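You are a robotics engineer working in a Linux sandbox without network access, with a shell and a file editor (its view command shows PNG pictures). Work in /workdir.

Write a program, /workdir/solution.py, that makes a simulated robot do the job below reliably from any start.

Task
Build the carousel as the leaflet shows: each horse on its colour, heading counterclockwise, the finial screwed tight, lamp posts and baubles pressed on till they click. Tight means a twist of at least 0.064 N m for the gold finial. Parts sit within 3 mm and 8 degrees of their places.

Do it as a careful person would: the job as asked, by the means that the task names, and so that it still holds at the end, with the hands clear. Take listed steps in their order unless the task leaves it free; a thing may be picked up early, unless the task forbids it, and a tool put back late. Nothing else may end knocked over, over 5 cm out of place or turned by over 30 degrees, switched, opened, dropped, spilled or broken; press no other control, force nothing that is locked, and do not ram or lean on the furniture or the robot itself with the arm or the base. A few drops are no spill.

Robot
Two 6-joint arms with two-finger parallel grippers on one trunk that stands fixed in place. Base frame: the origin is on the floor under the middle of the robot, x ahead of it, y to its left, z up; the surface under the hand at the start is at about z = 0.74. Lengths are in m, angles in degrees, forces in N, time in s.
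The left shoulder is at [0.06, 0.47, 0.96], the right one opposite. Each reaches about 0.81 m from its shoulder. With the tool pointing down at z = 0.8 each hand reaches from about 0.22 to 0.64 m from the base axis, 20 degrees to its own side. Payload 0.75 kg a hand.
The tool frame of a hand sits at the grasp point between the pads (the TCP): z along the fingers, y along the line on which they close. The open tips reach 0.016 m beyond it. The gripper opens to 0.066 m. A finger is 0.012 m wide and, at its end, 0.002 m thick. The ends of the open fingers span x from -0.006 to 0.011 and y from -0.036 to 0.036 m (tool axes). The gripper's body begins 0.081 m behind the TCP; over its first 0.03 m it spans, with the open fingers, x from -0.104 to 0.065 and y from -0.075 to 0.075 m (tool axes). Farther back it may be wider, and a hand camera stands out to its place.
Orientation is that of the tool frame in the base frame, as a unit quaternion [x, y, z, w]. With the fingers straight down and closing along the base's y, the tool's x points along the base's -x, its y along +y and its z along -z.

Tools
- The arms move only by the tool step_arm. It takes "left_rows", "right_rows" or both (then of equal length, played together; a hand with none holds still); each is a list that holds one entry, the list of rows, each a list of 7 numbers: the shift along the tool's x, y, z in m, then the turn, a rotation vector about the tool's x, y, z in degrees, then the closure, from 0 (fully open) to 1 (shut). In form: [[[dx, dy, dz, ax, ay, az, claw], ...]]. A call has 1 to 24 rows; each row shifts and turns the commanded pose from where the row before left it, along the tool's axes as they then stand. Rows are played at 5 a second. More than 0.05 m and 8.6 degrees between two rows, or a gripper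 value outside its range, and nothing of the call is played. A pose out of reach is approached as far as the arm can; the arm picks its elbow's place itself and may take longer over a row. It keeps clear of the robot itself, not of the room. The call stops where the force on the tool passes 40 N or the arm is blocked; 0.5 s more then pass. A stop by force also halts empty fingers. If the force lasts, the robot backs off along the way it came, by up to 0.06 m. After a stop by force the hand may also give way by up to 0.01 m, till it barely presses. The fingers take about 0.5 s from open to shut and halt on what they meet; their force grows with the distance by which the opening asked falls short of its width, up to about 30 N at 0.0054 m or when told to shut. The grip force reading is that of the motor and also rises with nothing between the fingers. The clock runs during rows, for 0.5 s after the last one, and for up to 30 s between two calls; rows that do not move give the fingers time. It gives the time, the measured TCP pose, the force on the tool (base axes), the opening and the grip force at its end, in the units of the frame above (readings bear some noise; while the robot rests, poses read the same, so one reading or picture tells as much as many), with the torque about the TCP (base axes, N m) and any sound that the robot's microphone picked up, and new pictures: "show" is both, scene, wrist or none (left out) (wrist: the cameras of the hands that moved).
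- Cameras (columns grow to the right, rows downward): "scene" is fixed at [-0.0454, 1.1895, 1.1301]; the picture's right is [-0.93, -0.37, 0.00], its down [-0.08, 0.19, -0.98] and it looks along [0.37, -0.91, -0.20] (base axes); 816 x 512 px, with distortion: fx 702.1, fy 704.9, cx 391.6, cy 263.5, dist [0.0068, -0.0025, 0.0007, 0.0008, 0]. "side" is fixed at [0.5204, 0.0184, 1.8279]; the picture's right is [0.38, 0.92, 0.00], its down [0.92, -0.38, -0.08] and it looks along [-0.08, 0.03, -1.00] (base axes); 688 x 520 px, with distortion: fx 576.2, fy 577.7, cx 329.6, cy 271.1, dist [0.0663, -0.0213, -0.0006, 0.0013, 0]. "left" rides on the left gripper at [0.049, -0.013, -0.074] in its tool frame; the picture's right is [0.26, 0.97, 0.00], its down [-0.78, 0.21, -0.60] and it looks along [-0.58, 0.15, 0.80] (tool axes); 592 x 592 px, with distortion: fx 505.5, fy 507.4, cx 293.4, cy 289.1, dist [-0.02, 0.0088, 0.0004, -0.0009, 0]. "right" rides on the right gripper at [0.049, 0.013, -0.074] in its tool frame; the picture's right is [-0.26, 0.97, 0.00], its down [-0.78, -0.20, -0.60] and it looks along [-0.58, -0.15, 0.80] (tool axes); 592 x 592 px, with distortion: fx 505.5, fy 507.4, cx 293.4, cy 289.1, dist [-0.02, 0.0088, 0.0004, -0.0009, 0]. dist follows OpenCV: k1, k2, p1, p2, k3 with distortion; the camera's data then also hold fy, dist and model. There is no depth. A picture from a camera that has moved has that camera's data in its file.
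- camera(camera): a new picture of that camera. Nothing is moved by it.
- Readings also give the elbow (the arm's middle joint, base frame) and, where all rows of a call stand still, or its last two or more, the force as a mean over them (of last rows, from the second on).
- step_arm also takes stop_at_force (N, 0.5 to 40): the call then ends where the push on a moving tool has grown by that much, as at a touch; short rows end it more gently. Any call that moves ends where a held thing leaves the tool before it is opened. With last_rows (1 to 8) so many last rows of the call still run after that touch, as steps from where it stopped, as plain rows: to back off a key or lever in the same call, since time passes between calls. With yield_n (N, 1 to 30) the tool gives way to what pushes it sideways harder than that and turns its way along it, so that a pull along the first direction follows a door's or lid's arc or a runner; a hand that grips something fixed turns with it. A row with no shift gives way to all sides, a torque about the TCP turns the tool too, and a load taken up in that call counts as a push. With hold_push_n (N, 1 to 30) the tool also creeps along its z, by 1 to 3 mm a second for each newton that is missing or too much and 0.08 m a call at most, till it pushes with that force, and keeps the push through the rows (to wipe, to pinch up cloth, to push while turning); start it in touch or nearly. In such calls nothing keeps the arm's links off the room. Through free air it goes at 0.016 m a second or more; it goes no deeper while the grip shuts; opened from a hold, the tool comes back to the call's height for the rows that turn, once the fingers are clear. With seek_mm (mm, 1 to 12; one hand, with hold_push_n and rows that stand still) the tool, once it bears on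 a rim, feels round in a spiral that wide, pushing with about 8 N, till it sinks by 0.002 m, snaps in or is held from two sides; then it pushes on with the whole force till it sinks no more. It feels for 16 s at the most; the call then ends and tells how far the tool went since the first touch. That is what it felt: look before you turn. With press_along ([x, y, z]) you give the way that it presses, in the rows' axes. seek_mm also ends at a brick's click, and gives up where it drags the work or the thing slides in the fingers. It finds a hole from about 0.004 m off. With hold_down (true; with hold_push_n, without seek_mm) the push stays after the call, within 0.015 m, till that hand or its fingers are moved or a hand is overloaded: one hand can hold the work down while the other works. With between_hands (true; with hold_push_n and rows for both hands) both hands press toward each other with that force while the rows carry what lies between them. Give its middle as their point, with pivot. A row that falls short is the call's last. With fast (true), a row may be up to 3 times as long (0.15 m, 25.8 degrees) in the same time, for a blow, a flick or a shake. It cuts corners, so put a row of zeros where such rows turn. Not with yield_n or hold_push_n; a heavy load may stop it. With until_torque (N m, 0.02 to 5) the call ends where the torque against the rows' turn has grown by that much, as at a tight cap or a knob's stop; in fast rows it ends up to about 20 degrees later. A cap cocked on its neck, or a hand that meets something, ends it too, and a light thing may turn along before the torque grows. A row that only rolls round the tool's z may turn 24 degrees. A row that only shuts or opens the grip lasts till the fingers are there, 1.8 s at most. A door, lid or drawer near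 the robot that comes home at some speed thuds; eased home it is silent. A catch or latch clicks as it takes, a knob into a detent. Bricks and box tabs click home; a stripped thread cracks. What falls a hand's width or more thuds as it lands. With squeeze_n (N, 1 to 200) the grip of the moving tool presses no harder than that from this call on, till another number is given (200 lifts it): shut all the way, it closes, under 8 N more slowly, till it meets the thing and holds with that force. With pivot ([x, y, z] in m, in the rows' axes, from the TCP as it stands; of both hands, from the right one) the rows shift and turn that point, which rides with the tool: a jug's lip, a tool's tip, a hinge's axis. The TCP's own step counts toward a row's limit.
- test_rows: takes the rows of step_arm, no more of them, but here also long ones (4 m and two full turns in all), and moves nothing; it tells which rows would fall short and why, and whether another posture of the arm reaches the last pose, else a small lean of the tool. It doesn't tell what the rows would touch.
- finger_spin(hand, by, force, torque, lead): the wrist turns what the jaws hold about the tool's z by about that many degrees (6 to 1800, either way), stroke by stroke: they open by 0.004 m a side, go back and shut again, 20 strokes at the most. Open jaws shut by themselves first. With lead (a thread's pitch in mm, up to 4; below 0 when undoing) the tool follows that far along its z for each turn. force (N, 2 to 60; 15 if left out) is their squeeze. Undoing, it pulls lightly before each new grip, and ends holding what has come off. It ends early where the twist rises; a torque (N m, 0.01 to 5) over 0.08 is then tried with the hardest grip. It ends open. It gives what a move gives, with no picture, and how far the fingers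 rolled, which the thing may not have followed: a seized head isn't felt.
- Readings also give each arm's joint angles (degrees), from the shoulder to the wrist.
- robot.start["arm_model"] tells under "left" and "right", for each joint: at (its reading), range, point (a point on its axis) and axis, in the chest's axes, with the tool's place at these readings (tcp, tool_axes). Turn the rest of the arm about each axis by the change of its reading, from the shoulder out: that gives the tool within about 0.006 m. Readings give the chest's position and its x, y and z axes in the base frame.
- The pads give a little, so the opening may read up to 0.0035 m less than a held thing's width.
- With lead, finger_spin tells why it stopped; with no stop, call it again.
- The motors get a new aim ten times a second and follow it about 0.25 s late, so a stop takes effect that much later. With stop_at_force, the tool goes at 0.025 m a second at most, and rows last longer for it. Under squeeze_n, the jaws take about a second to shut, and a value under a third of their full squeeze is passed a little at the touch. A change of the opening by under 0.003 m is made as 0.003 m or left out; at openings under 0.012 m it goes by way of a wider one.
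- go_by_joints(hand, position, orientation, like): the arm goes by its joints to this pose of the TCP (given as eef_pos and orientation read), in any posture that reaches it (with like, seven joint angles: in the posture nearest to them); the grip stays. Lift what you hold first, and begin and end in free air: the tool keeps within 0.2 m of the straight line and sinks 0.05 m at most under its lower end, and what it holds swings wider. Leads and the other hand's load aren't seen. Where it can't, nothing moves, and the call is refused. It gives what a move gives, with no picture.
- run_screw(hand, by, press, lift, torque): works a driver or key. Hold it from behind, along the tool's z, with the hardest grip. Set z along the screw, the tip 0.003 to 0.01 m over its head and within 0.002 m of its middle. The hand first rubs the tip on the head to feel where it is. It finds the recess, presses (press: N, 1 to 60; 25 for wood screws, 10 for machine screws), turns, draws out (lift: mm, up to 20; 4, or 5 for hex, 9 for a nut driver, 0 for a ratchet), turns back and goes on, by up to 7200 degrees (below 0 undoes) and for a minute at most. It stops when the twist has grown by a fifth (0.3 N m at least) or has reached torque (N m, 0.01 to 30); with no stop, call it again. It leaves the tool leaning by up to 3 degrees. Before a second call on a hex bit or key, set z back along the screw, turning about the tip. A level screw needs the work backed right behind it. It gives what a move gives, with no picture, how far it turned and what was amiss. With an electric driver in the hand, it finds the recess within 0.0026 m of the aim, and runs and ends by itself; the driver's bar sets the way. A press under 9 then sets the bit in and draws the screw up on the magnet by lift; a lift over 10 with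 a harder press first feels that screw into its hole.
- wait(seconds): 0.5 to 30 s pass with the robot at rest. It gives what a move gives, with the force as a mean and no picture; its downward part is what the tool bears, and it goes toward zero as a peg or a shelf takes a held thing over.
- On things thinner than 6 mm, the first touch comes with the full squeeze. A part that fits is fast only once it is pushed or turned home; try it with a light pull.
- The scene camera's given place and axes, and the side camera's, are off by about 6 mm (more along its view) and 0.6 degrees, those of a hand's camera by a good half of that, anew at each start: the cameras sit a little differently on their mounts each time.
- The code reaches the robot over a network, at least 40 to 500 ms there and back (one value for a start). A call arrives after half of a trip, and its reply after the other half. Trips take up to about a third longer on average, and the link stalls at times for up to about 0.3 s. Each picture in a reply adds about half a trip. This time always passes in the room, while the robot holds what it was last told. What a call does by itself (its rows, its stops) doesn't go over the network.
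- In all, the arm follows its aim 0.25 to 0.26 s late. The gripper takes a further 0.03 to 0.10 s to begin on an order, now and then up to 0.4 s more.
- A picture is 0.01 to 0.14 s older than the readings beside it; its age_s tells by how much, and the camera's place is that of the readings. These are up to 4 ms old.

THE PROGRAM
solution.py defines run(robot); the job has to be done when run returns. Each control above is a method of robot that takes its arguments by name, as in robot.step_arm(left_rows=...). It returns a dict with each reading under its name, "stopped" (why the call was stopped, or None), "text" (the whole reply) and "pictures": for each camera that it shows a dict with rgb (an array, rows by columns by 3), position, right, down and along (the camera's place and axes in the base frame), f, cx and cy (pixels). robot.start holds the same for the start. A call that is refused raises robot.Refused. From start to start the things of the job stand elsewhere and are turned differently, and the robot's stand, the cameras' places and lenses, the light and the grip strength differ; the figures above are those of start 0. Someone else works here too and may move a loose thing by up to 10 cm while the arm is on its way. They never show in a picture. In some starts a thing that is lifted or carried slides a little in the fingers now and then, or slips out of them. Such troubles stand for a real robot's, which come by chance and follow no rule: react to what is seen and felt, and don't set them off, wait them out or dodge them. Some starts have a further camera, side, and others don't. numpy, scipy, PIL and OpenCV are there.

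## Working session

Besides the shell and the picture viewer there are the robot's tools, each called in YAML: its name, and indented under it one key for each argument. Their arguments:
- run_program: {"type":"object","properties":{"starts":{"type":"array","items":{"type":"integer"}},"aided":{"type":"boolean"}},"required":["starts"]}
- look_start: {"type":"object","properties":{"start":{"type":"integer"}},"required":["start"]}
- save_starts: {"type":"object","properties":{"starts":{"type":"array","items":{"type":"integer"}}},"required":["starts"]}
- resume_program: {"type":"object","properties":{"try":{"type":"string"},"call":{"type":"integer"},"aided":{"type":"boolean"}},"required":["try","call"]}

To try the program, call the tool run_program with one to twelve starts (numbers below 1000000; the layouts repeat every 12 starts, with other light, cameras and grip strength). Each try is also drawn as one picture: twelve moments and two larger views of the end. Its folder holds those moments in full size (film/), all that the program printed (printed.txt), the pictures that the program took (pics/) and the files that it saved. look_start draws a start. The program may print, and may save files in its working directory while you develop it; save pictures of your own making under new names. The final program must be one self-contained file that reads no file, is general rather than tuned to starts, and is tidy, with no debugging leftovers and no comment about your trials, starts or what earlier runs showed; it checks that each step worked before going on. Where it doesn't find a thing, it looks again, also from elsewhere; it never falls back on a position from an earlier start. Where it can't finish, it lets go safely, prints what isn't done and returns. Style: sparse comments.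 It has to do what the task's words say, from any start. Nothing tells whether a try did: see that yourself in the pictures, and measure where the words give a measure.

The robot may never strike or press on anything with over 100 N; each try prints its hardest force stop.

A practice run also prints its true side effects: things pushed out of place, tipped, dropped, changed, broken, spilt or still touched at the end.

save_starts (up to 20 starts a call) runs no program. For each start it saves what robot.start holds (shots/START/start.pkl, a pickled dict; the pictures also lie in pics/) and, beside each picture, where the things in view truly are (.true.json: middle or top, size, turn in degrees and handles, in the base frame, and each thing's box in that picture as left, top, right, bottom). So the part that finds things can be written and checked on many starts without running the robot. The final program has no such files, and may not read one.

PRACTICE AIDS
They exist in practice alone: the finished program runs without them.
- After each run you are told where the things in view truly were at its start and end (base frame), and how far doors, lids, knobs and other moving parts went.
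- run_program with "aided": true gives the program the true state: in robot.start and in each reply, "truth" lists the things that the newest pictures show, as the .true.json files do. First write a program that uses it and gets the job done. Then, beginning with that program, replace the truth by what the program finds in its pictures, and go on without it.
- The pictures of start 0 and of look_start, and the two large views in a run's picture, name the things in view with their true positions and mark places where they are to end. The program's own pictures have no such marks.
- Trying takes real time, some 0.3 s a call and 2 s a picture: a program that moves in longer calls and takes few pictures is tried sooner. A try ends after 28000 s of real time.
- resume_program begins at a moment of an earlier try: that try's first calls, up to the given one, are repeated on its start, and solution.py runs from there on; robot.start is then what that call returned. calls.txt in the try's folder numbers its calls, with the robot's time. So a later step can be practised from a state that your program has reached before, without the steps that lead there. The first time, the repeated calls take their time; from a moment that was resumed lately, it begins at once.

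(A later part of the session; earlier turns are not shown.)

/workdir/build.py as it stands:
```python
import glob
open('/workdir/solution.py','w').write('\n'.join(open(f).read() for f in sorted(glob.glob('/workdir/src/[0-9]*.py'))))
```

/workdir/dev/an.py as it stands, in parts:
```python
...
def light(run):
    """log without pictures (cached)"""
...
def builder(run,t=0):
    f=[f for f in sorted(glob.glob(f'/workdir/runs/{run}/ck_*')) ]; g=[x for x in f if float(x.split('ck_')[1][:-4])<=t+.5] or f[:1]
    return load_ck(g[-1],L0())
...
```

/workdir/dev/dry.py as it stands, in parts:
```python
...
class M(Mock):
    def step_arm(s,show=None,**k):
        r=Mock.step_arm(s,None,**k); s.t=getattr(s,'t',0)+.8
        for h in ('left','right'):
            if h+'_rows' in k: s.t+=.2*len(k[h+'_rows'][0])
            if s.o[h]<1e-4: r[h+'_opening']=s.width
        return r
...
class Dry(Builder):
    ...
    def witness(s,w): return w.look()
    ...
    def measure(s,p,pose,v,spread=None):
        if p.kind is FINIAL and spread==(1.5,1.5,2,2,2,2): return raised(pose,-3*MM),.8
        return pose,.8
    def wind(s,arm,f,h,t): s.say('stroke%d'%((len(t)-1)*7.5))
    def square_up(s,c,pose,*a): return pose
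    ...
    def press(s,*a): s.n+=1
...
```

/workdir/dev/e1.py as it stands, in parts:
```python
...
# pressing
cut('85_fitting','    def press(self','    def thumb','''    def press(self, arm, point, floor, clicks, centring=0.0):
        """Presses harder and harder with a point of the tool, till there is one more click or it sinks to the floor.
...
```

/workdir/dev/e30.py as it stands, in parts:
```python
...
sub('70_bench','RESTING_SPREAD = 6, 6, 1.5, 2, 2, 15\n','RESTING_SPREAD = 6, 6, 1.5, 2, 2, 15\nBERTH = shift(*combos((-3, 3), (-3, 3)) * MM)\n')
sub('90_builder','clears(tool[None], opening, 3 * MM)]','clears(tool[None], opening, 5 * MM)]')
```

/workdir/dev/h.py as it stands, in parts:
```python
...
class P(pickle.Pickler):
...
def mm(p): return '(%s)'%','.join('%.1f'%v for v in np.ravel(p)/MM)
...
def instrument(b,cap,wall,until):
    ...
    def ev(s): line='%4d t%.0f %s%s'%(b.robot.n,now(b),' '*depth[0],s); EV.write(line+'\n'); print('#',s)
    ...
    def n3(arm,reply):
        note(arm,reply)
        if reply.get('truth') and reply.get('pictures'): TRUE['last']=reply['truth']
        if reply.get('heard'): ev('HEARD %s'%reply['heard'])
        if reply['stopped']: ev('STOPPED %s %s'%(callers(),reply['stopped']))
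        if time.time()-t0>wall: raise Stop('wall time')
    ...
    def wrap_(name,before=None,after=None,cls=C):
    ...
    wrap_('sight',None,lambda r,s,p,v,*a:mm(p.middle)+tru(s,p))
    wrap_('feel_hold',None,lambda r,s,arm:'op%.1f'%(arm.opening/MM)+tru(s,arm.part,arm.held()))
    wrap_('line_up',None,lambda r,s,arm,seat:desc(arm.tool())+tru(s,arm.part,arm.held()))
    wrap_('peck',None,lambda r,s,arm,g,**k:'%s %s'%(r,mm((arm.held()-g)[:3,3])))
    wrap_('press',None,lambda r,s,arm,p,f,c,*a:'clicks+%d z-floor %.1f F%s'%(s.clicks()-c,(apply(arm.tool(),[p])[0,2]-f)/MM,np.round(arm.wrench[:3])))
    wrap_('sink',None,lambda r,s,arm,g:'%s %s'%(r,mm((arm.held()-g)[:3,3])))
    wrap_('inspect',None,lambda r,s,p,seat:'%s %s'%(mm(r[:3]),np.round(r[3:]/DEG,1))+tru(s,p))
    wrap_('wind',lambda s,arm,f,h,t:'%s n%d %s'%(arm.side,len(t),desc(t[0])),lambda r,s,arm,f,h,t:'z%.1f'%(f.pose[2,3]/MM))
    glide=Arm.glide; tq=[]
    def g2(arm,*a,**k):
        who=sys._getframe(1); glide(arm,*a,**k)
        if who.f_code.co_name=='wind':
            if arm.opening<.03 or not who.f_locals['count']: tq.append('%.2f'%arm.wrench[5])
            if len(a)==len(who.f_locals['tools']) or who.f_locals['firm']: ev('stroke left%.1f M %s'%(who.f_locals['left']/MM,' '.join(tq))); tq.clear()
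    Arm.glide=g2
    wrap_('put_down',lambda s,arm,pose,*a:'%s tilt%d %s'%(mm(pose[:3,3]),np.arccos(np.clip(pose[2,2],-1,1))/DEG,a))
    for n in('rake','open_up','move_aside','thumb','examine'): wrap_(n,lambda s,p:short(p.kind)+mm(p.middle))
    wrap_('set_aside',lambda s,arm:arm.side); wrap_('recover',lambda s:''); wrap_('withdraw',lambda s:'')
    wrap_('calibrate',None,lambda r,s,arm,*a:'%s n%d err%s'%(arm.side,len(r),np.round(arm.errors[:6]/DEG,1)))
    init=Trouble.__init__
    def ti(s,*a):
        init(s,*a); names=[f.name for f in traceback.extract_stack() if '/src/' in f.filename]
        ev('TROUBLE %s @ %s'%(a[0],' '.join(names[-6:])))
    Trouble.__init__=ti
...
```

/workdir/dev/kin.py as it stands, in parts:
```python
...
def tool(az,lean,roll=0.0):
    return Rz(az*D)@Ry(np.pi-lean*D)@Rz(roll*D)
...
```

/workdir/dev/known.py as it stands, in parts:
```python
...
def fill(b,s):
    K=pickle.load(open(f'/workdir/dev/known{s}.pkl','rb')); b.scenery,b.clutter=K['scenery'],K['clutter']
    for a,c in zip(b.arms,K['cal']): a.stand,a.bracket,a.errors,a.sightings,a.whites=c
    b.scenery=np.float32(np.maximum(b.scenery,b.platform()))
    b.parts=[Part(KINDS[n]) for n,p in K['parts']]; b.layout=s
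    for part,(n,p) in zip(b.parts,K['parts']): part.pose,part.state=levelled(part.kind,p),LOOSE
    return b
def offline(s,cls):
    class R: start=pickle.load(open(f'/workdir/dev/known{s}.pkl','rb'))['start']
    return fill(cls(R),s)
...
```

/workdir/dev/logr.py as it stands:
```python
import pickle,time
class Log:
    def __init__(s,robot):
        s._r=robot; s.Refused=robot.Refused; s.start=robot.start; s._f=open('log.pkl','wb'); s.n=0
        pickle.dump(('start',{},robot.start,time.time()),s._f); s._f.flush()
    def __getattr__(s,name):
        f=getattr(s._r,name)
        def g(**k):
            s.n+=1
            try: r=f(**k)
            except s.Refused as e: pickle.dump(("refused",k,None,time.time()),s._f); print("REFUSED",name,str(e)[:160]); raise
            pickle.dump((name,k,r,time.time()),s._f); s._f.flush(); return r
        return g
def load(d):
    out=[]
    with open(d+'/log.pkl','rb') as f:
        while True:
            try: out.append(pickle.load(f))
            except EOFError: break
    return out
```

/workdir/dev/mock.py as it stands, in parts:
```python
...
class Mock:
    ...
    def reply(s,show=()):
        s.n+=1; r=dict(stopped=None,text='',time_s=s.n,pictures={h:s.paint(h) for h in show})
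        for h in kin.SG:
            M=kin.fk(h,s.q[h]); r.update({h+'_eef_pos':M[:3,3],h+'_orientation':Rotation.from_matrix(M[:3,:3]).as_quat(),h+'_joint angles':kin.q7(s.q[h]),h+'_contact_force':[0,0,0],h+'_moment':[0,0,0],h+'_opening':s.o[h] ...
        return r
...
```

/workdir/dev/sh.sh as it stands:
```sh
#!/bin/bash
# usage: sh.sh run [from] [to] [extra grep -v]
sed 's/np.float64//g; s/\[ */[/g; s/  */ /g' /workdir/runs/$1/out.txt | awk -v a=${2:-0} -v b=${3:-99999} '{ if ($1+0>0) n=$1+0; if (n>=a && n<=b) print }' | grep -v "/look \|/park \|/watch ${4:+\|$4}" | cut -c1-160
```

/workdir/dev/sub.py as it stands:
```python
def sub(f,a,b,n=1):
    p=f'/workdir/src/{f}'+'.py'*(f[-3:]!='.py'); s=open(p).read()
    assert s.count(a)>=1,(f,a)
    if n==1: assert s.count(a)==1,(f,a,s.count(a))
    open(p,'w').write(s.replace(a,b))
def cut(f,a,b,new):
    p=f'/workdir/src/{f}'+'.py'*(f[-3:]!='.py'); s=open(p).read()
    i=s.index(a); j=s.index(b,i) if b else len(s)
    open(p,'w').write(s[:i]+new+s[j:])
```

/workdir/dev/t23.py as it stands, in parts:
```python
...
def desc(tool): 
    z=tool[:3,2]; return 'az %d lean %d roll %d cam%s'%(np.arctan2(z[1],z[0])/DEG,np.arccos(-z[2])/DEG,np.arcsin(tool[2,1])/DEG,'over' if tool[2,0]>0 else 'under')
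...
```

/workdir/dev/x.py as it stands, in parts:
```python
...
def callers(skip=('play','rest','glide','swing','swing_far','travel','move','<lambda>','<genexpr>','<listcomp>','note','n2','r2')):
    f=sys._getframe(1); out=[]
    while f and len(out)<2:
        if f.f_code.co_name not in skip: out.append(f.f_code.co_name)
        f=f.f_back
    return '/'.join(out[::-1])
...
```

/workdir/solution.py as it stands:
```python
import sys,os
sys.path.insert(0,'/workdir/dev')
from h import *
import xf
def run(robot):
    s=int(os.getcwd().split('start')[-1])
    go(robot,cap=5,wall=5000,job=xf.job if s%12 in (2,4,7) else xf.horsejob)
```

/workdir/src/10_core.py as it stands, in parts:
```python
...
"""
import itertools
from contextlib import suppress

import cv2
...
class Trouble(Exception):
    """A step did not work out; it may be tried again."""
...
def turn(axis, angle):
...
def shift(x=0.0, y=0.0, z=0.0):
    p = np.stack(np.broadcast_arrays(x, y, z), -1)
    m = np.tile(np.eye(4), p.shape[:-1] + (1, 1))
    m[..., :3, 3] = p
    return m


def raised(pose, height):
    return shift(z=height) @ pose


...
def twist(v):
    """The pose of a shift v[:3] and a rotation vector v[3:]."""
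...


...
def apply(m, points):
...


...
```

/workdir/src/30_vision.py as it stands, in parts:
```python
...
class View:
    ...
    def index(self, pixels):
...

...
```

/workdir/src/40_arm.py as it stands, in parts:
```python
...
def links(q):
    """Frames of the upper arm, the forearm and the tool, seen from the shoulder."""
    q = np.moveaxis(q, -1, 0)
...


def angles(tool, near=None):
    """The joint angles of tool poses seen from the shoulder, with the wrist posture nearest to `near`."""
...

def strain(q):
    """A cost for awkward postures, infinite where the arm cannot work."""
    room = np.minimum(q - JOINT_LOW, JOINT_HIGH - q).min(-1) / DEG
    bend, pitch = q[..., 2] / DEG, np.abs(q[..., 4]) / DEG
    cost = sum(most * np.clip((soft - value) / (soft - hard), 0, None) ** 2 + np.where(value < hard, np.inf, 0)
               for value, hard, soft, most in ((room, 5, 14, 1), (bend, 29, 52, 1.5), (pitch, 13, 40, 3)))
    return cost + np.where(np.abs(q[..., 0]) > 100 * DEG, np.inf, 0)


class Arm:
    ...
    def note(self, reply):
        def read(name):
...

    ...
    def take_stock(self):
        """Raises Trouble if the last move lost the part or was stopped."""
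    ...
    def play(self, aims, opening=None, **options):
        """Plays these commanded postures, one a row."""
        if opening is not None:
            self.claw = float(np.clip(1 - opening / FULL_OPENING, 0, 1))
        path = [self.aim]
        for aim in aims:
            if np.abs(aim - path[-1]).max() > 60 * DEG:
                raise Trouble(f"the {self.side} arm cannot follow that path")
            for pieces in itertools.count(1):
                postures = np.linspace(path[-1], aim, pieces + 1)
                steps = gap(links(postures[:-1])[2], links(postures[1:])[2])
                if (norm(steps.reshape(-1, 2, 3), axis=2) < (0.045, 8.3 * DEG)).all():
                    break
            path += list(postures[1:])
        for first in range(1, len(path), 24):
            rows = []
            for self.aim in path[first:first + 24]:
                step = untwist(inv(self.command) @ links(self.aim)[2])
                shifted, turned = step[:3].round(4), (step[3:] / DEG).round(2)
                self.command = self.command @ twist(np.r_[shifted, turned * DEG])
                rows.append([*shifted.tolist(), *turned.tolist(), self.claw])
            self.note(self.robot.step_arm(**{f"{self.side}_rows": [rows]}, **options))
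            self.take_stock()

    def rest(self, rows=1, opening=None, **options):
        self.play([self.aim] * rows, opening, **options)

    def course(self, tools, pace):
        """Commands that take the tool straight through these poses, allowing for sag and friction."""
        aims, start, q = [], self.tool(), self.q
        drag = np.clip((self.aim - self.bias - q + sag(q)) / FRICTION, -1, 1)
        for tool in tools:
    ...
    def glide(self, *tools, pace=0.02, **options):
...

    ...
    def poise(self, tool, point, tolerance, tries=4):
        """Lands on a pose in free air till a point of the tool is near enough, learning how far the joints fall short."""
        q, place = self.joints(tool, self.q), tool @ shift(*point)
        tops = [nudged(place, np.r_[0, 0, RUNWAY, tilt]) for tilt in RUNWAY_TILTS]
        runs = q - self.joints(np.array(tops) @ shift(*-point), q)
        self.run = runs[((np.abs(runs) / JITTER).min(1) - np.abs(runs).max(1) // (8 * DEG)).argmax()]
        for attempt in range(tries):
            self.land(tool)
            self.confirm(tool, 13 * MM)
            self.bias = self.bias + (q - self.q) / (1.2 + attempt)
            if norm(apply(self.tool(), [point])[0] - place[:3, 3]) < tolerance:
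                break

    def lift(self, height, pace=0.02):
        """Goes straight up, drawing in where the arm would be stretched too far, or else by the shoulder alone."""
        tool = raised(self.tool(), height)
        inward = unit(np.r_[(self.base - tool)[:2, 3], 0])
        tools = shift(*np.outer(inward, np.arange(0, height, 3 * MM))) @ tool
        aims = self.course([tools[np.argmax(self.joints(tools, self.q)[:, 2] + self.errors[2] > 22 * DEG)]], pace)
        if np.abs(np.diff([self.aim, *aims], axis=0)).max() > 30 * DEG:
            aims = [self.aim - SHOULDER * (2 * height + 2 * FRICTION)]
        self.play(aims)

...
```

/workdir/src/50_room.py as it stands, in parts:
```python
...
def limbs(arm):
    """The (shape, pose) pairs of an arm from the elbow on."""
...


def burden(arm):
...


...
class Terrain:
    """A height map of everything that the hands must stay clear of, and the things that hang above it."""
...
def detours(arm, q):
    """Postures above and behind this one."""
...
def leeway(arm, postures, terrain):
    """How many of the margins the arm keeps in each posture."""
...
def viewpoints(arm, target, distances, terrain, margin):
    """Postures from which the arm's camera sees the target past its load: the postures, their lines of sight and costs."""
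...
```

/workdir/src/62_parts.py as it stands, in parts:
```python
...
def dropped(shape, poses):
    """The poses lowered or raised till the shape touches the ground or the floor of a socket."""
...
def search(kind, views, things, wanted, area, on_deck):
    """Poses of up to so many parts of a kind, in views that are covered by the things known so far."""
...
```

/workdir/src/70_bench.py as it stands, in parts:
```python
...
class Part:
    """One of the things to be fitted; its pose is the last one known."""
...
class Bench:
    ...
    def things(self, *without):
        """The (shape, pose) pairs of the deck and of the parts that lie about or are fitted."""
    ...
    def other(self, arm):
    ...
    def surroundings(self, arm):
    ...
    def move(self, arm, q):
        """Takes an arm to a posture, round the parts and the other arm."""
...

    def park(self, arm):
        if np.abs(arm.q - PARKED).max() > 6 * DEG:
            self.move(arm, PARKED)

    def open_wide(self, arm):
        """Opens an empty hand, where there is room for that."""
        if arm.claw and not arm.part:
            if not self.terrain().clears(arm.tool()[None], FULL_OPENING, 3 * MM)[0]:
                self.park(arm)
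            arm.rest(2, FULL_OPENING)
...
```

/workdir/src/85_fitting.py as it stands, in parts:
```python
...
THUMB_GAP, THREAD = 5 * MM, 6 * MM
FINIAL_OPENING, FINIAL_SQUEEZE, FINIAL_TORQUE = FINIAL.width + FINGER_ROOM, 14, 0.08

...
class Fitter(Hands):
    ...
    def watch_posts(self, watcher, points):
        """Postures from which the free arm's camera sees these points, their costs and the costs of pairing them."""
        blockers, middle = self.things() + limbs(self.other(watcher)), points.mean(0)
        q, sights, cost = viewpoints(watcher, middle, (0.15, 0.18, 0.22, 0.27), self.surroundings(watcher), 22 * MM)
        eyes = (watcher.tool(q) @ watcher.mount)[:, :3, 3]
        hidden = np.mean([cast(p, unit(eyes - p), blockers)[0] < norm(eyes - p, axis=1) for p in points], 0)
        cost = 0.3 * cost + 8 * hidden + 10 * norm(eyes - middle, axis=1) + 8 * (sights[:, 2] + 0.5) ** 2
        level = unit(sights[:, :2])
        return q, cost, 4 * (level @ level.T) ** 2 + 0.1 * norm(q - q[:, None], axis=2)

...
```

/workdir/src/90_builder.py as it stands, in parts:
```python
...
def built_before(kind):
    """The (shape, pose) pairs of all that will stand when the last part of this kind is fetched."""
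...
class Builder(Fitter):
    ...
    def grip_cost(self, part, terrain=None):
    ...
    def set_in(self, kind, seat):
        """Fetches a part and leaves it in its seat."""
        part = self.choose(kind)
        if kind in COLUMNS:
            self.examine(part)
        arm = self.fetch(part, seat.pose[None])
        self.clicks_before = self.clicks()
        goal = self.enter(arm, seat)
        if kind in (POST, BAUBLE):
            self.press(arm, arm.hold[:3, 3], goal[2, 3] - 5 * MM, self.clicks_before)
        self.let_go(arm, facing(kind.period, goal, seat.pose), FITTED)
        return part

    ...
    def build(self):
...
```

```bash
cd /workdir/dev; bash sh.sh 027_start35 340 360 refine; python3 - <<'EOF'
from an import *
L=light('027_start35'); b=builder('027_start35',L[346][2]['time_s'])
for a in b.arms: a.note(L[346][2]); print(a.side,np.round(a.q/DEG),mm(a.tool()[:3,3]),desc(a.tool()))
P=[[apply(po,sh.points) for sh,po in limbs(a)] for a in b.arms]
print(np.round([[cKDTree(p).query(q)[0].min()/MM for q in P[1]] for p in P[0]]))
# what the command was after the short row
L=light('029_start55'); b=builder('029_start55',650); a=b.arms[1]
a.note(L[312][2]); c=links(a.q-sag(a.q))[2]
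for n in (313,315):
    for r in L[n][1]['right_rows'][0]:
        c=c@twist(np.r_[r[:3],np.array(r[3:6])*DEG]); q=angles(c,a.q); print(n,np.round((q+sag(q))/DEG,1))
    a.note(L[n][2]); print(' got',np.round(a.q/DEG,1))
EOF
```

```text
340 t668 land/n3 r op12.2 g33 F[-7. -11. 2.] part [-48.1 -45.8 7.7] tilt [-0.3 -0.2]
341 t671 land/n3 r op12.2 g33 F[-7. -11. 2.] part [-46.5 -46.2 9.2] tilt [0.2 0. ]
342 t673 land/n3 r op12.2 g33 F[-6. -10. 2.] part [-47.1 -46.5 2.6] tilt [0.1 -0. ]
# peck -> True (-0.1,0.5,2.6)
343 t674 look/n3 l op65.9 g0 F[1. -2. -1.] tool [-155.6 88.4 52.6]
344 t675 g2/n3 r op12.2 g33 F[-4. -6. 4.] part [-46.7 -46. 1. ] tilt [-0.2 -0. ]
345 t676 sink/n3 r op12.2 g33 F[2. 3. 8.] part [-46.7 -46. 0.9] tilt [-0.4 0.3]
# sink -> True (0.4,0.5,0.9)
346 t677 press/n3 r op12.2 g34 F[-5. -8. 12.] part [-46.8 -46.9 0.6] tilt [-0.4 0.8]
347 t678 press/n3 r op12.2 g33 F[-4. -5. 12.] part [-46.7 -47.2 0.5] tilt [-0.5 0.9]
348 t679 press/n3 r op12.0 g33 F[-4. -6. 13.] part [-46.8 -47.2 0.2] tilt [-0.5 0.9]
349 t680 press/n3 r op12.0 g33 F[-3. -5. 12.] part [-47.1 -47.3 0.1] tilt [-0.4 1. ]
350 t681 press/n3 r op11.5 g33 F[-2. -4. 12.] part [-47.4 -47.6 -0.4] tilt [-0.3 1. ]
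351 t682 press/n3 r op11.8 g33 F[-4. -4. 12.] part [-47.1 -47.7 -0.7] tilt [-0.2 1. ]
352 t683 press/n3 r op11.8 g33 F[-3. -5. 12.] part [-47. -47.7 -0.7] tilt [-0.2 1. ]
353 t684 press/n3 r op11.8 g32 F[-2. -5. 11.] part [-47. -47.7 -0.7] tilt [-0.2 1. ]
354 t684 press/n3 r op11.8 g33 F[-3. -4. 12.] part [-47. -47.7 -0.7] tilt [-0.2 1. ]
355 t685 press/n3 r op11.8 g33 F[-2. -4. 13.] part [-47. -47.7 -0.7] tilt [-0.2 1. ]
356 t686 press/n3 r op11.8 g33 F[-4. -4. 12.] part [-47. -47.7 -0.7] tilt [-0.2 1. ]
357 t687 press/n3 r op11.8 g33 F[-3. -4. 12.] part [-47. -47.7 -0.8] tilt [-0.2 1. ]
# press -> clicks+0 z-floor 4.2 F[-3. -4. 12.]
358 t688 slacken/n3 r op11.8 g33 F[1. 0. -4.] part [-34.6 -40.8 48.5] tilt [-4.8 -1.3]
359 t690 let_go/n3 r op24.8 g0 F[3. 1. -4.] tool [-43.6 -33. 94.3]
360 t692 lift/n3 r op24.8 g0 F[0. -2. -4.] tool [-39.6 -30.7 185.8]
left [ -43.   39.  100. -108.   42.   79.] (-155.6,88.4,52.6) az -89 lean 64 roll -51 camunder
right [ 55.  55.  58. -46.  87. 125.] (-52.6,-37.8,45.9) az -53 lean 48 roll 1 camunder
[[101. 101.  53.  98.]
 [ 98.  81.  19.  13.]
 [132. 144.  18.  21.]
 [209. 223.  97. 102.]]
313 [ 48.8  53.6  44.4  13.9  32.1 164.1]
313 [ 49.2  52.4  46.4  11.3  30.1 166.9]
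313 [  51.5   48.9   54.    -2.1   21.4 -176.1]
313 [  51.5   48.9   54.    -2.1   21.4 -176.1]
313 [  50.5   51.7   51.3    0.9   23.7 -179.6]
313 [ 50.1  52.9  49.3   3.5  25.6 177.5]
313 [ 49.2  55.3  45.4   8.8  29.4 171.9]
313 [ 49.2  55.3  45.4   8.8  29.4 171.9]
 got [ 50.1  51.6  51.9   6.   23.5 174.8]
315 [ 49.7  52.1  47.9   6.8  27.4 173.9]
315 [ 50.2  48.9  50.5   4.9  25.5 175.9]
315 [ 50.2  48.2  49.3   4.7  27.5 176.1]
 got [ 50.2  46.   56.7   5.3  20.3 175.2]
```

```bash
cd /workdir/dev; cat > e31.py <<'EOF'
from sub import *
sub('10_core','import itertools\n','import itertools\nimport re\n')
sub('40_arm','''            self.note(self.robot.step_arm(**{f"{self.side}_rows": [rows]}, **options))
            self.take_stock()
''','''            self.note(self.robot.step_arm(**{f"{self.side}_rows": [rows]}, **options))
            cut_short = re.search(r"out of reach.*?row (\\d+)", self.reply["text"])
            if cut_short:
                self.aim = np.mean(path[:first + int(cut_short[1])][-2:], 0)
                self.command = links(self.aim)[2]
                self.mishaps.append(self.q)
            self.take_stock()
            if cut_short:
                break
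''')
sub('40_arm','''def strain(q):
    """A cost for awkward postures, infinite where the arm cannot work."""
    room = np.minimum(q - JOINT_LOW, JOINT_HIGH - q).min(-1) / DEG
    bend, pitch = q[..., 2] / DEG, np.abs(q[..., 4]) / DEG
''','''def joint_room(q):
    return np.minimum(q - JOINT_LOW, JOINT_HIGH - q).min(-1)


def strain(q):
    """A cost for awkward postures, infinite where the arm cannot work."""
    room, bend, pitch = joint_room(q) / DEG, q[..., 2] / DEG, np.abs(q[..., 4]) / DEG
''')
sub('40_arm','''        self.run = runs[((np.abs(runs) / JITTER).min(1) - np.abs(runs).max(1) // (8 * DEG)).argmax()]
''','''        merits = (np.abs(runs) / JITTER).min(1) - np.abs(runs).max(1) // (8 * DEG)
        self.run = runs[(merits + np.minimum(joint_room(q - 2 * runs) / DEG - 3, 0)).argmax()]
''')
sub('40_arm','''        if np.abs(np.diff([self.aim, *aims], axis=0)).max() > 30 * DEG:
''','''        if np.abs(np.diff([self.aim, *aims], axis=0)).max() > 30 * DEG or joint_room(aims[-1]) < 0:
''')
sub('85_fitting','''        blockers, middle = self.things() + limbs(self.other(watcher)), points.mean(0)
        q, sights, cost = viewpoints(watcher, middle, (0.15, 0.18, 0.22, 0.27), self.surroundings(watcher), 22 * MM)
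        eyes = (watcher.tool(q) @ watcher.mount)[:, :3, 3]
''','''        worker, middle = self.other(watcher), points.mean(0)
        drops = np.linspace(0, worker.part.kind.mouth + LINE_UP, 3) if worker.part else [0]
        hanging = [(shape, raised(pose, -drop)) for shape, pose in limbs(worker) + burden(worker) for drop in drops]
        terrain = Terrain(self.scenery, self.things(), hanging)
        q, sights, cost = viewpoints(watcher, middle, (0.15, 0.18, 0.22, 0.27), terrain, 22 * MM)
        eyes, blockers = (watcher.tool(q) @ watcher.mount)[:, :3, 3], self.things() + limbs(worker)
''')
sub('90_builder','''        if kind in (POST, BAUBLE):
            self.press(arm,''','''        if kind in (POST, BAUBLE):
            self.park(self.other(arm))
            self.press(arm,''')
sub('85_fitting','FINIAL.width + FINGER_ROOM, 14, 0.08','FINIAL.width + FINGER_ROOM, 20, 0.09')
cut('85_fitting','    def wind(',None,'''    def resistance(self, arm, tools):
        """Turns the hand through these poses; gives the mean torque that it then bears."""
        arm.glide(*tools)
        torques = [arm.wrench[5]]
        for _ in range(2):
            arm.rest()
            torques.append(arm.wrench[5])
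        return np.mean(torques)

    def wind(self, arm, finial, home, tools):
        """Turns stroke by stroke, first with open fingers, till the torque twice in a row is well over that of free turning.

        The last strokes are short, as the fingers slide on the tight finial and would then lever it aside."""
        free, firm, short = [], 0, 0
        for count in range(8 * len(SPINS) // len(tools) + 40):
            pose, quality = self.measure(finial, finial.pose, [self.witness(arm)], (1.5, 1.5, 2, 2, 2, 2))
            if quality < 0.35:
                raise Trouble("the finial is not to be seen")
            left, idle = np.clip(pose[2, 3] - home[2, 3], 0, THREAD), count < 3
            finial.pose, stroke = raised(home, left), raised(tools, left - MM)
            short += bool(short or left < 0.9 * MM)
            if not idle:
                arm.rest(4, 0, squeeze_n=FINIAL_SQUEEZE + max(short - 28, 0))
                if abs(arm.opening - 23 * MM) > 2.4 * MM:
                    raise Trouble("the fingers have missed the finial")
            torque = self.resistance(arm, stroke[1:4])
            firm = firm + 1 if not idle and torque > np.percentile(free, 70) + FINIAL_TORQUE else 0
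            if firm >= 2 and left < 1.5 * MM:
                return
            if idle or not (short or firm):
                free.append(torque)
            if idle or short or firm:
                stroke = stroke[:4]
            arm.glide(*stroke[4:])
            arm.rest(2, FINIAL_OPENING, squeeze_n=200)
            arm.glide(*raised(stroke[::-1], MM))
        raise Trouble("the finial does not get tight")
''')
s=open('h.py').read()
i=s.index('    glide=Arm.glide'); j=s.index("    wrap_('put_down'")
s=s[:i]+'''    def stroke(r,s,arm,t):
        w=sys._getframe(2).f_locals; return 'left%.1f M%.2f free%.2f op%.1f'%(w['left']/MM,r,np.percentile(w['free'] or [0],70),arm.opening/MM)
    wrap_('resistance',None,stroke)
'''+s[j:]
s=s.replace("        if reply['stopped']:","        if 'out of reach' in reply['text']: ev('REACH %s %s'%(callers(),reply['text'].split('out of reach')[1][38:130].split('\\n')[0]))\n        if reply['stopped']:")
open('h.py','w').write(s)
EOF
python3 e31.py; timeout 550 python3 dry.py 4 > /tmp/d1.txt 2>&1 & timeout 550 python3 dry.py 7 > /tmp/d2.txt 2>&1; wait; cut -c1-500 /tmp/d1.txt /tmp/d2.txt
```

```text
   at step inspect watch move_to_best move travel cross
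   at step set_in fetch grasp grasp park move travel cross
Trouble: the right arm finds no free way.
4 done 16 cpu 53 sim 975 calls 570 lapo:r0 _ lapo:l49 =39 lapo:r14 _ lapo:l36 =54 lapo:r29 ? ->(-181,84) lapo:l27 =61 lapo:r29 =61 puho:r15 v puho:r40 =39 whho:r39 =39 teho:r24 =24 piho:r25 =25 loco:r33 =32 upco:r32 =32 ca:l39 RECOVER ca:l39 =39 fi:l52 =33 stroke90 ba:l49 =33 ba:l28 =54 ba:l31 =53 ba:l38 =47 
   at step inspect watch move_to_best move travel cross
   at step set_in fetch grasp grasp park move travel cross
Trouble: the right arm finds no free way.
   at step set_in fetch grasp grasp park move travel cross
Trouble: the right arm finds no free way.
7 done 16 cpu 45 sim 932 calls 547 lapo:r14 _ lapo:l36 =54 lapo:r16 =75 lapo:r35 =54 lapo:r35 =54 puho:l47 =47 whho:l40 =39 teho:l25 =25 piho:l32 =33 loco:r0 v loco:l15 =14 upco:r47 =46 ca:l25 RECOVER ca:l25 RECOVER ca:l25 =25 fi:l33 =75 stroke142 ba:l20 =61 ba:l8 =75 ba:l36 =47 ba:r50 v ba:l15 =14 
```

```bash
cd /workdir/dev; cat > t78.py <<'EOF'
from dry import *
import dry
s=int(sys.argv[1]); r=M(s); r.start=pickle.load(open(f'/workdir/dev/known{s}.pkl','rb'))['start']; b=fill(Dry(r),s)
cr=lib.cross
def c2(arm,goal,terrain):
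    try: cr(arm,goal,terrain)
    except NoWay:
        for a in b.arms: print(a.side,np.round(a.q/DEG),mm(a.tool()[:3,3]),desc(a.tool()),a.opening)
        P=[[apply(po,sh.points) for sh,po in limbs(a)] for a in b.arms]
        print(np.round([[cKDTree(p).query(q)[0].min()/MM for q in P[1]] for p in P[0]]))
        print(arm.side,np.round(goal/DEG),'leeway',leeway(arm,np.array([arm.q,goal]),terrain),leeway(arm,detours(arm,arm.q),terrain), arm.cost(detours(arm,arm.q)))
        for d in detours(arm,arm.q): print(leeway(arm,np.linspace(arm.q,d,12),terrain))
        raise
lib.cross=c2
b.build()
EOF
timeout 500 python3 t78.py 7 2>&1 | cut -c1-160 | head -52
```

```text
   at step inspect watch move_to_best move travel c2 cross
Traceback (most recent call last):
  File "/workdir/dev/t78.py", line 6, in c2
    try: cr(arm,goal,terrain)
         ~~^^^^^^^^^^^^^^^^^^
  File "/workdir/src/50_room.py", line 167, in cross
    raise NoWay(f"the {arm.side} arm finds no free way")
lib.NoWay: the right arm finds no free way

During handling of the above exception, another exception occurred:

Traceback (most recent call last):
  File "/workdir/dev/t78.py", line 15, in <module>
    b.build()
    ~~~~~~~^^
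  File "/workdir/src/90_builder.py", line 183, in build
    self.persist(self.step, *step)
    ~~~~~~~~~~~~^^^^^^^^^^^^^^^^^^
  File "/workdir/dev/dry.py", line 22, in persist
    def persist(s,job,*a): return Builder.persist(s,job,*a,tries=3)
                                  ~~~~~~~~~~~~~~~^^^^^^^^^^^^^^^^^^
  File "/workdir/src/90_builder.py", line 173, in persist
    return job(*arguments)
  File "/workdir/src/90_builder.py", line 142, in step
    miss = self.inspect(part, seat)
  File "/workdir/src/85_fitting.py", line 170, in inspect
    views = self.watch(watcher, apply(part.pose, part.shape.points[:5]), seat)
  File "/workdir/src/85_fitting.py", line 67, in watch
    self.move_to_best(watcher, q, cost + pairing[first])
    ~~~~~~~~~~~~~~~~~^^^^^^^^^^^^^^^^^^^^^^^^^^^^^^^^^^^
  File "/workdir/src/70_bench.py", line 69, in move_to_best
    self.move(arm, postures[index])
    ~~~~~~~~~^^^^^^^^^^^^^^^^^^^^^^
  File "/workdir/src/70_bench.py", line 62, in move
    travel(arm, q, self.surroundings(arm))
    ~~~~~~^^^^^^^^^^^^^^^^^^^^^^^^^^^^^^^^
  File "/workdir/src/50_room.py", line 123, in travel
    cross(arm, top, terrain)
    ~~~~~^^^^^^^^^^^^^^^^^^^
  File "/workdir/dev/t78.py", line 8, in c2
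    for a in b.arms: print(a.side,np.round(a.q/DEG),mm(a.tool()[:3,3]),desc(a.tool()),a.opening)
                                                    ^^
NameError: name 'mm' is not defined. Did you mean: 'MM'?
```

```bash
cd /workdir/dev; sed -i 's/mm(a.tool()\[:3,3\])/np.round(a.tool()[:3,3]\/MM)/' t78.py; timeout 500 python3 t78.py 7 2>&1 | cut -c1-160 | head -52
```

```text
   at step inspect watch move_to_best move travel c2 cross
left [-49.  53.  49.  49.  70.  98.] [ 40.  -2. 109.] az 22 lean 46 roll 0 camover 0.015000000000000001
right [ 34.  41.  68.  39.  53. -42.] [ -29. -149.   96.] az 90 lean 36 roll 17 camunder 0.066
[[ 91. 110. 100. 192.]
 [123. 152. 137. 233.]
 [ 51.  77.  54. 139.]
 [ 70. 158.  62. 137.]]
right [ 69.  52.  69. -86.  34. 168.] leeway [3 3] [3 3 3 3 3 3 3] [0. 0. 0. 0. 0. 0. 0.]
[3 3 3 3 3 3 3 3 3 3 3 3]
[3 3 3 3 3 3 2 3 3 3 3 3]
[3 3 3 2 3 3 3 3 3 3 3 3]
[3 3 3 3 3 3 3 3 3 3 3 3]
[3 3 3 3 3 3 3 3 3 3 3 3]
[3 3 3 3 3 3 3 3 3 3 3 3]
[3 3 3 3 3 3 3 3 3 3 3 3]
   at step set_in fetch grasp grasp park move travel c2 cross
left [-48.  20.  94.  21.  54.   6.] [-98.  53. 129.] az 0 lean 21 roll 18 camunder 0.066
right [ 48.  56.  41.  16.  36. 161.] [ -5.  -8. 108.] az 60 lean 46 roll 0 camover 0.045
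[[116.  60.  63. 149.]
 [144.  75.  48. 130.]
 [107.  65.  28.  39.]
 [212. 149. 126. 144.]]
right [  0. -17. 110.   0.  85.   0.] leeway [2 3] [0 1 3 0 0 1 3] [0.37 0.37 0.37 0.08 0.01 0.   0.  ]
[2 2 1 0 0 0 0 0 0 0 0 0]
[2 1 0 0 0 0 0 0 0 0 0 1]
[2 0 0 0 0 0 1 3 3 3 3 3]
[2 2 1 1 0 0 0 0 0 0 0 0]
[2 2 1 0 0 0 0 0 0 0 0 0]
[2 1 0 0 0 0 0 0 0 0 0 1]
[2 0 0 1 3 3 3 3 3 3 3 3]
Trouble: the right arm finds no free way.
   at step set_in fetch grasp grasp park move travel c2 cross
left [-48.  18.  92.  21.  57.   7.] [-98.  53. 146.] az 0 lean 21 roll 18 camunder 0.066
right [ 48.  56.  39.  15.  39. 162.] [ -5.  -8. 126.] az 60 lean 46 roll 0 camover 0.045
[[116.  60.  63. 148.]
 [144.  75.  48. 130.]
 [107.  65.  28.  39.]
 [211. 149. 125. 145.]]
right [  0. -17. 110.   0.  85.   0.] leeway [2 3] [0 0 3 0 0 1 3] [0.49 0.49 0.49 0.01 0.07 0.   0.01]
[2 2 1 0 0 0 0 0 0 0 0 0]
[2 1 0 0 0 0 0 0 0 0 0 0]
[2 0 0 0 0 0 0 3 3 3 3 3]
[2 2 1 1 0 0 0 0 0 0 0 0]
[2 2 1 0 0 0 0 0 0 0 0 0]
[2 1 0 0 0 0 0 0 0 0 0 1]
[2 0 0 1 3 3 3 3 3 3 3 3]
Trouble: the right arm finds no free way.
```

```bash
cd /workdir/dev; cat > e32.py <<'EOF'
from sub import *
sub('70_bench','''    def park(self, arm):
        if np.abs(arm.q - PARKED).max() > 6 * DEG:
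            self.move(arm, PARKED)
''','''    def park(self, arm):
        """Takes an arm out of the way, and first the other one if that shuts it in."""
        if np.abs(arm.q - PARKED).max() > 6 * DEG:
            try:
                self.move(arm, PARKED)
            except NoWay:
                self.move(self.other(arm), PARKED)
                self.move(arm, PARKED)
''')
sub('90_builder','''            self.park(self.other(arm))
            self.press(arm,''','''            self.move(self.other(arm), PARKED)
            self.press(arm,''')
EOF
python3 e32.py; (timeout 550 python3 dry.py 4 3 > /tmp/d1.txt 2>&1 & timeout 550 python3 dry.py 7 9 > /tmp/d2.txt 2>&1; wait); cut -c1-400 /tmp/d1.txt /tmp/d2.txt; cd ..; python3 build.py; python3 -c "import solution"; wc solution.py
```

```text
   at step inspect watch move_to_best move travel cross
   at step set_in fetch grasp grasp park move travel cross
4 done 16 cpu 49 sim 979 calls 570 lapo:r0 _ lapo:l49 =39 lapo:r14 _ lapo:l36 =54 lapo:r29 ? ->(-181,84) lapo:l27 =61 lapo:r29 =61 puho:r15 v puho:r40 =39 whho:r39 =39 teho:r24 =24 piho:r25 =25 loco:r33 =32 upco:r32 =32 ca:l39 =39 fi:l52 =33 stroke90 ba:l49 =33 ba:l28 =53 ba:l31 =53 ba:l38 =46 
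3 done 16 cpu 55 sim 1105 calls 639 lapo:r25 _ RAKE(110,-7) puho:r32 ->(100,11) v puho:r32 ->(83,41) ->(67,71) v lapo:r18 =46 lapo:r14 =74 lapo:r25 _ lapo:l49 =39 lapo:l40 _ lapo:r27 =62 puho:r24 =24 whho:r25 =24 teho:r15 =14 piho:r0 =0 loco:r14 =14 upco:r14 =15 ca:r32 =32 fi:l11 =74 stroke150 ba:l10 =74 ba:l32 =54 ba:l36 v ba:r24 =25 ba:r52 _ ba:r21 =62 
   at step inspect watch move_to_best move travel cross
   at step set_in fetch grasp grasp park move travel cross
7 done 16 cpu 40 sim 930 calls 544 lapo:r14 _ lapo:l36 =54 lapo:r16 =75 lapo:r35 =54 lapo:r35 =54 puho:l47 =47 whho:l40 =39 teho:l25 =25 piho:l32 =33 loco:r0 v loco:l15 =14 upco:r47 =46 ca:l25 =24 fi:l33 =75 stroke142 ba:l20 =61 ba:l8 =75 ba:l36 =47 ba:r50 v ba:l15 =14 
9 done 16 cpu 56 sim 1041 calls 604 RAKE(116,27) piho:l62 ->(107,60) v ba:l45 v lapo:l30 _ lapo:r36 =53 lapo:r32 =32 lapo:r4 _ lapo:r27 =61 lapo:r4 _ lapo:r27 =61 puho:r46 =46 whho:r39 =39 teho:r25 =24 piho:l24 =24 loco:r50 =40 upco:r33 =32 ca:l38 =47 fi:l25 _ fi:l45 =39 stroke82 ba:l10 =74 ba:l53 =54 ba:r31 =54 ba:l29 =53 
  2430  15309 121685 solution.py
```

run_program:
  starts: [100,101]

```text
start 100: the program ran to its end; ended at 1858 s after 1077 calls; force stops 0; side effects: none; picture: runs/030_start100/film.png
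truly, at the start (base frame, m): pink horse middle [0.403, -0.268, 0.784], turned 68.0 degrees; teal horse middle [0.465, -0.145, 0.789], turned -90.0 degrees; purple horse middle [0.53, -0.145, 0.789], turned -90.0 degrees; white horse middle [0.53, -0.23, 0.789], turned -90.0 degrees; lower column middle [0.329, -0.373, 0.765], turned -146.0 degrees; upper column middle [0.341, -0.063, 0.792], turned 151.0 degrees; striped canopy middle [0.51, 0.18, 0.775], turned -90.0 degrees; lamp post middle [0.656, -0.185, 0.753], turned -60.0 degrees; lamp post middle [0.625, -0.068, 0.759], turned -22.0 degrees; lamp post middle [0.64, -0.222, 0.759], turned -74.0 degrees; lamp post middle [0.615, -0.302, 0.759], turned -3.0 degrees; gold finial middle [0.475, 0.308, 0.764], turned -32.0 degrees; purple bauble middle [0.611, 0.281, 0.76], turned 17.0 degrees; purple bauble middle [0.564, 0.297, 0.76], turned 66.0 degrees; purple bauble middle [0.682, 0.232, 0.748], turned 82.0 degrees; purple bauble middle [0.637, 0.094, 0.76], turned -37.0 degrees
truly, at the end (base frame, m): pink horse middle [0.477, -0.004, 0.824], turned -90.0 degrees; teal horse middle [0.529, -0.048, 0.824], turned 0.0 degrees; purple horse middle [0.573, 0.005, 0.824], turned 89.0 degrees; white horse middle [0.522, 0.048, 0.824], turned 180.0 degrees; lower column middle [0.525, 0.0, 0.805], turned 91.0 degrees; upper column middle [0.525, 0.0, 0.872], turned -177.0 degrees; striped canopy middle [0.526, 0.0, 0.893], turned 3.0 degrees; lamp post middle [0.479, 0.048, 0.813], turned 99.0 degrees; lamp post middle [0.478, -0.046, 0.813], turned 144.0 degrees; lamp post middle [0.572, -0.047, 0.813], turned 105.0 degrees; lamp post middle [0.573, 0.047, 0.813], turned 95.0 degrees; gold finial middle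 [0.525, 0.0, 0.933], turned 30.0 degrees; purple bauble middle [0.523, 0.054, 0.902], turned 179.0 degrees; purple bauble middle [0.472, -0.002, 0.902], turned 89.0 degrees; purple bauble middle [0.579, 0.003, 0.902], turned -149.0 degrees; purple bauble middle [0.622, 0.035, 0.76], turned -130.0 degrees
Trouble: the right hand falls short.
Trouble: the bauble is not where it was.
Trouble: no hand gets at the bauble.
Trouble: no hand gets at the bauble.
Trouble: no hand gets at the bauble.
Trouble: no hand gets at the bauble.
Trouble: no hand gets at the bauble.
Trouble: no hand gets at the bauble.
Trouble: no hand gets at the bauble.
Trouble: no hand gets at the bauble.
Giving up: no hand gets at the bauble.
Not done: bauble.

start 101: the program ran to its end; ended at 2321 s after 1459 calls; force stops 0; side effects: none; picture: runs/030_start101/film.png
truly, at the start (base frame, m): pink horse middle [0.465, -0.23, 0.789], turned -90.0 degrees; teal horse middle [0.357, 0.0, 0.784], turned 0.0 degrees; purple horse middle [0.402, -0.081, 0.784], turned -87.0 degrees; white horse middle [0.53, -0.23, 0.789], turned -90.0 degrees; lower column middle [0.414, -0.408, 0.765], turned 160.0 degrees; upper column middle [0.342, -0.184, 0.757], turned 81.0 degrees; striped canopy middle [0.422, 0.226, 0.775], turned 16.0 degrees; lamp post middle [0.566, -0.174, 0.759], turned 9.0 degrees; lamp post middle [0.662, -0.084, 0.747], turned 0.0 degrees; lamp post middle [0.667, -0.178, 0.747], turned -28.0 degrees; lamp post middle [0.59, -0.267, 0.759], turned -14.0 degrees; gold finial middle [0.511, 0.344, 0.749], turned -162.0 degrees; purple bauble middle [0.601, 0.297, 0.76], turned 120.0 degrees; purple bauble middle [0.626, 0.233, 0.76], turned -10.0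 degrees; purple bauble middle [0.631, 0.013, 0.76], turned -102.0 degrees; purple bauble middle [0.671, 0.133, 0.748], turned 112.0 degrees
truly, at the end (base frame, m): pink horse middle [0.478, -0.005, 0.824], turned -90.0 degrees; teal horse middle [0.53, -0.048, 0.824], turned -1.0 degrees; purple horse middle [0.573, 0.004, 0.824], turned 90.0 degrees; white horse middle [0.521, 0.048, 0.824], turned 180.0 degrees; lower column middle [0.525, 0.0, 0.805], turned -92.0 degrees; upper column middle [0.525, 0.0, 0.872], turned -95.0 degrees; striped canopy middle [0.525, 0.0, 0.893], turned 85.0 degrees; lamp post middle [0.478, 0.047, 0.813], turned 51.0 degrees; lamp post middle [0.478, -0.047, 0.813], turned -105.0 degrees; lamp post middle [0.572, -0.047, 0.813], turned -160.0 degrees; lamp post middle [0.572, 0.047, 0.813], turned -95.0 degrees; gold finial middle [0.525, 0.0, 0.933], turned -13.0 degrees; purple bauble middle [0.53, 0.054, 0.902], turned 75.0 degrees; purple bauble middle [0.472, 0.005, 0.902], turned 82.0 degrees; purple bauble middle [0.579, -0.004, 0.902], turned -49.0 degrees; purple bauble middle [0.682, 0.106, 0.748], turned -137.0 degrees
Trouble: the right hand falls short.
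Trouble: the bauble slipped out of the hand.
Trouble: no hand gets at the bauble.
Trouble: no hand gets at the bauble.
Trouble: no hand gets at the bauble.
Trouble: no hand gets at the bauble.
Trouble: no hand gets at the bauble.
Trouble: no hand gets at the bauble.
Trouble: no hand gets at the bauble.
Trouble: no hand gets at the bauble.
Giving up: no hand gets at the bauble.
Not done: bauble.
```

```bash
cd /workdir/dev; cat known.py | tail -25; cat > t79.py <<'EOF'
"""grasp cost map of a lying bauble with the carousel built"""
from x import *
s=int(sys.argv[1]); yaw=float(sys.argv[2]); b=offline(s,Builder)
T=Terrain(b.scenery,built_before(BAUBLE)); p=Part(BAUBLE)
ys=range(-160,181,20); print('    '+''.join('%5d'%y for y in ys))
for x in range(160,59,-20):
    row=''
    for y in ys:
        p.pose=dropped(p.shape,(shift(x*MM,y*MM)@turn(Z,yaw*DEG)@turn(Y,83*DEG)@shift(*-p.shape.middle))[None])[0]
        row+='    -' if np.hypot(x,y)<88 else '%5.1f'%b.grip_cost(p,T)
    print('%4d'%x+row,flush=True)
EOF
(timeout 550 python3 t79.py 4 50 > /tmp/d1.txt & timeout 550 python3 t79.py 1 50 > /tmp/d2.txt; wait); cat /tmp/d1.txt /tmp/d2.txt; tail -5 ../runs/030_start100/calls.txt; ls ../runs/030_start100/pics | tail -30 | tr '\n' ' '
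```

```text
from gt import *
def prep(s):
    b=bench(f'010_start{s}'); G=pickle.load(open(f'/workdir/dev/gt{s}.pkl','rb'))
    for v in b.views: v.cover([(DECK,np.eye(4))])
    b.map_scenery(poll(SEARCH_AREA,b.views,[WOOD,GREY]),[p for t,p in G if 'canopy' in t['name']][0])
    pickle.dump(dict(scenery=b.scenery,clutter=b.clutter,cal=[(a.stand,a.bracket,a.errors,a.sightings,a.whites) for a in b.arms],parts=[(t['name'],p) for t,p in G],key=b.robot.start['left_eef_pos'],start=b.robot.start),open(f'/workdir/dev/known{s}.pkl','wb'))
def fill(b,s):
    K=pickle.load(open(f'/workdir/dev/known{s}.pkl','rb')); b.scenery,b.clutter=K['scenery'],K['clutter']
    for a,c in zip(b.arms,K['cal']): a.stand,a.bracket,a.errors,a.sightings,a.whites=c
    b.scenery=np.float32(np.maximum(b.scenery,b.platform()))
    b.parts=[Part(KINDS[n]) for n,p in K['parts']]; b.layout=s
    for part,(n,p) in zip(b.parts,K['parts']): part.pose,part.state=levelled(part.kind,p),LOOSE
    return b
def offline(s,cls):
    class R: start=pickle.load(open(f'/workdir/dev/known{s}.pkl','rb'))['start']
    return fill(cls(R),s)
if __name__=='__main__':
    keys={}
    for s in range(12): prep(s); keys[s]=pickle.load(open(f'known{s}.pkl','rb'))['key']
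    json.dump({k:list(map(float,v)) for k,v in keys.items()},open('keys.json','w')); print(keys)
     -160 -140 -120 -100  -80  -60  -40  -20    0   20   40   60   80  100  120  140  160  180
 160  2.0  3.4  5.5  inf  inf  inf  inf  inf  inf  inf  inf  inf  inf  inf  inf  4.4  3.4  3.1
 140  2.6  3.0  4.2  6.3  inf  inf  inf  inf  inf  inf  inf  inf  inf  inf  4.3  3.2  2.9  2.3
 120  0.5  0.4  0.4  1.2  3.0  inf  inf  inf  inf  inf  inf  inf  4.0  2.8  2.3  2.0  1.9  1.8
 100  0.0  0.8  0.7  1.6  2.2  inf  inf  inf  inf  inf  inf  inf  2.9  2.2  1.9  1.8  1.8  1.7
  80  0.0  0.0  1.1  1.7  1.6  inf  inf    -    -    -  6.5  inf  2.2  2.0  1.8  1.7  1.5  1.6
  60  0.0  0.0  1.4  2.0  3.0    -    -    -    -    -    -    -  2.6  1.8  1.7  1.4  1.4  0.8
     -160 -140 -120 -100  -80  -60  -40  -20    0   20   40   60   80  100  120  140  160  180
 160  0.4  0.6  0.9  1.8  3.7  inf  inf  inf  inf  inf  inf  inf  inf  inf  inf  inf  inf  inf
 140  1.9  2.0  2.9  3.7  inf  inf  inf  inf  inf  inf  inf  inf  inf  inf  inf  inf  inf  inf
 120  0.0  0.1  0.3  0.8  1.9  3.4  inf  inf  inf  inf  inf  inf  inf  inf  inf  5.6  3.6  3.0
 100  0.0  0.6  0.6  1.4  1.4  3.3  inf  inf  inf  inf  inf  inf  inf  inf  5.4  3.3  2.7  2.3
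  80  0.0  0.0  0.9  1.6  1.4  4.3  inf    -    -    -  inf  inf  inf  4.8  3.6  2.5  2.2  1.9
  60  0.0  0.0  0.9  1.2  2.7    -    -    -    -    -    -    -  6.3  3.1  2.4  2.1  1.9  1.8
1060 1852.1 s step_arm
1061 1853.2 s step_arm
1062 1854.3 s step_arm
1063 1855.4 s step_arm
1064 1857.9 s go_by_joints
898_right.json 898_right.png 905_right.json 905_right.png 913_right.json 913_right.png 920_right.json 920_right.png 927_right.json 927_right.png 934_right.json 934_right.png 941_right.json 941_right.png 948_right.json 948_right.png 955_right.json 955_right.png 962_right.json 962_right.png 969_right.json 969_right.png 977_right.json 977_right.png 984_right.json 984_right.png 991_right.json 991_right.png 998_right.json 998_right.png 
```

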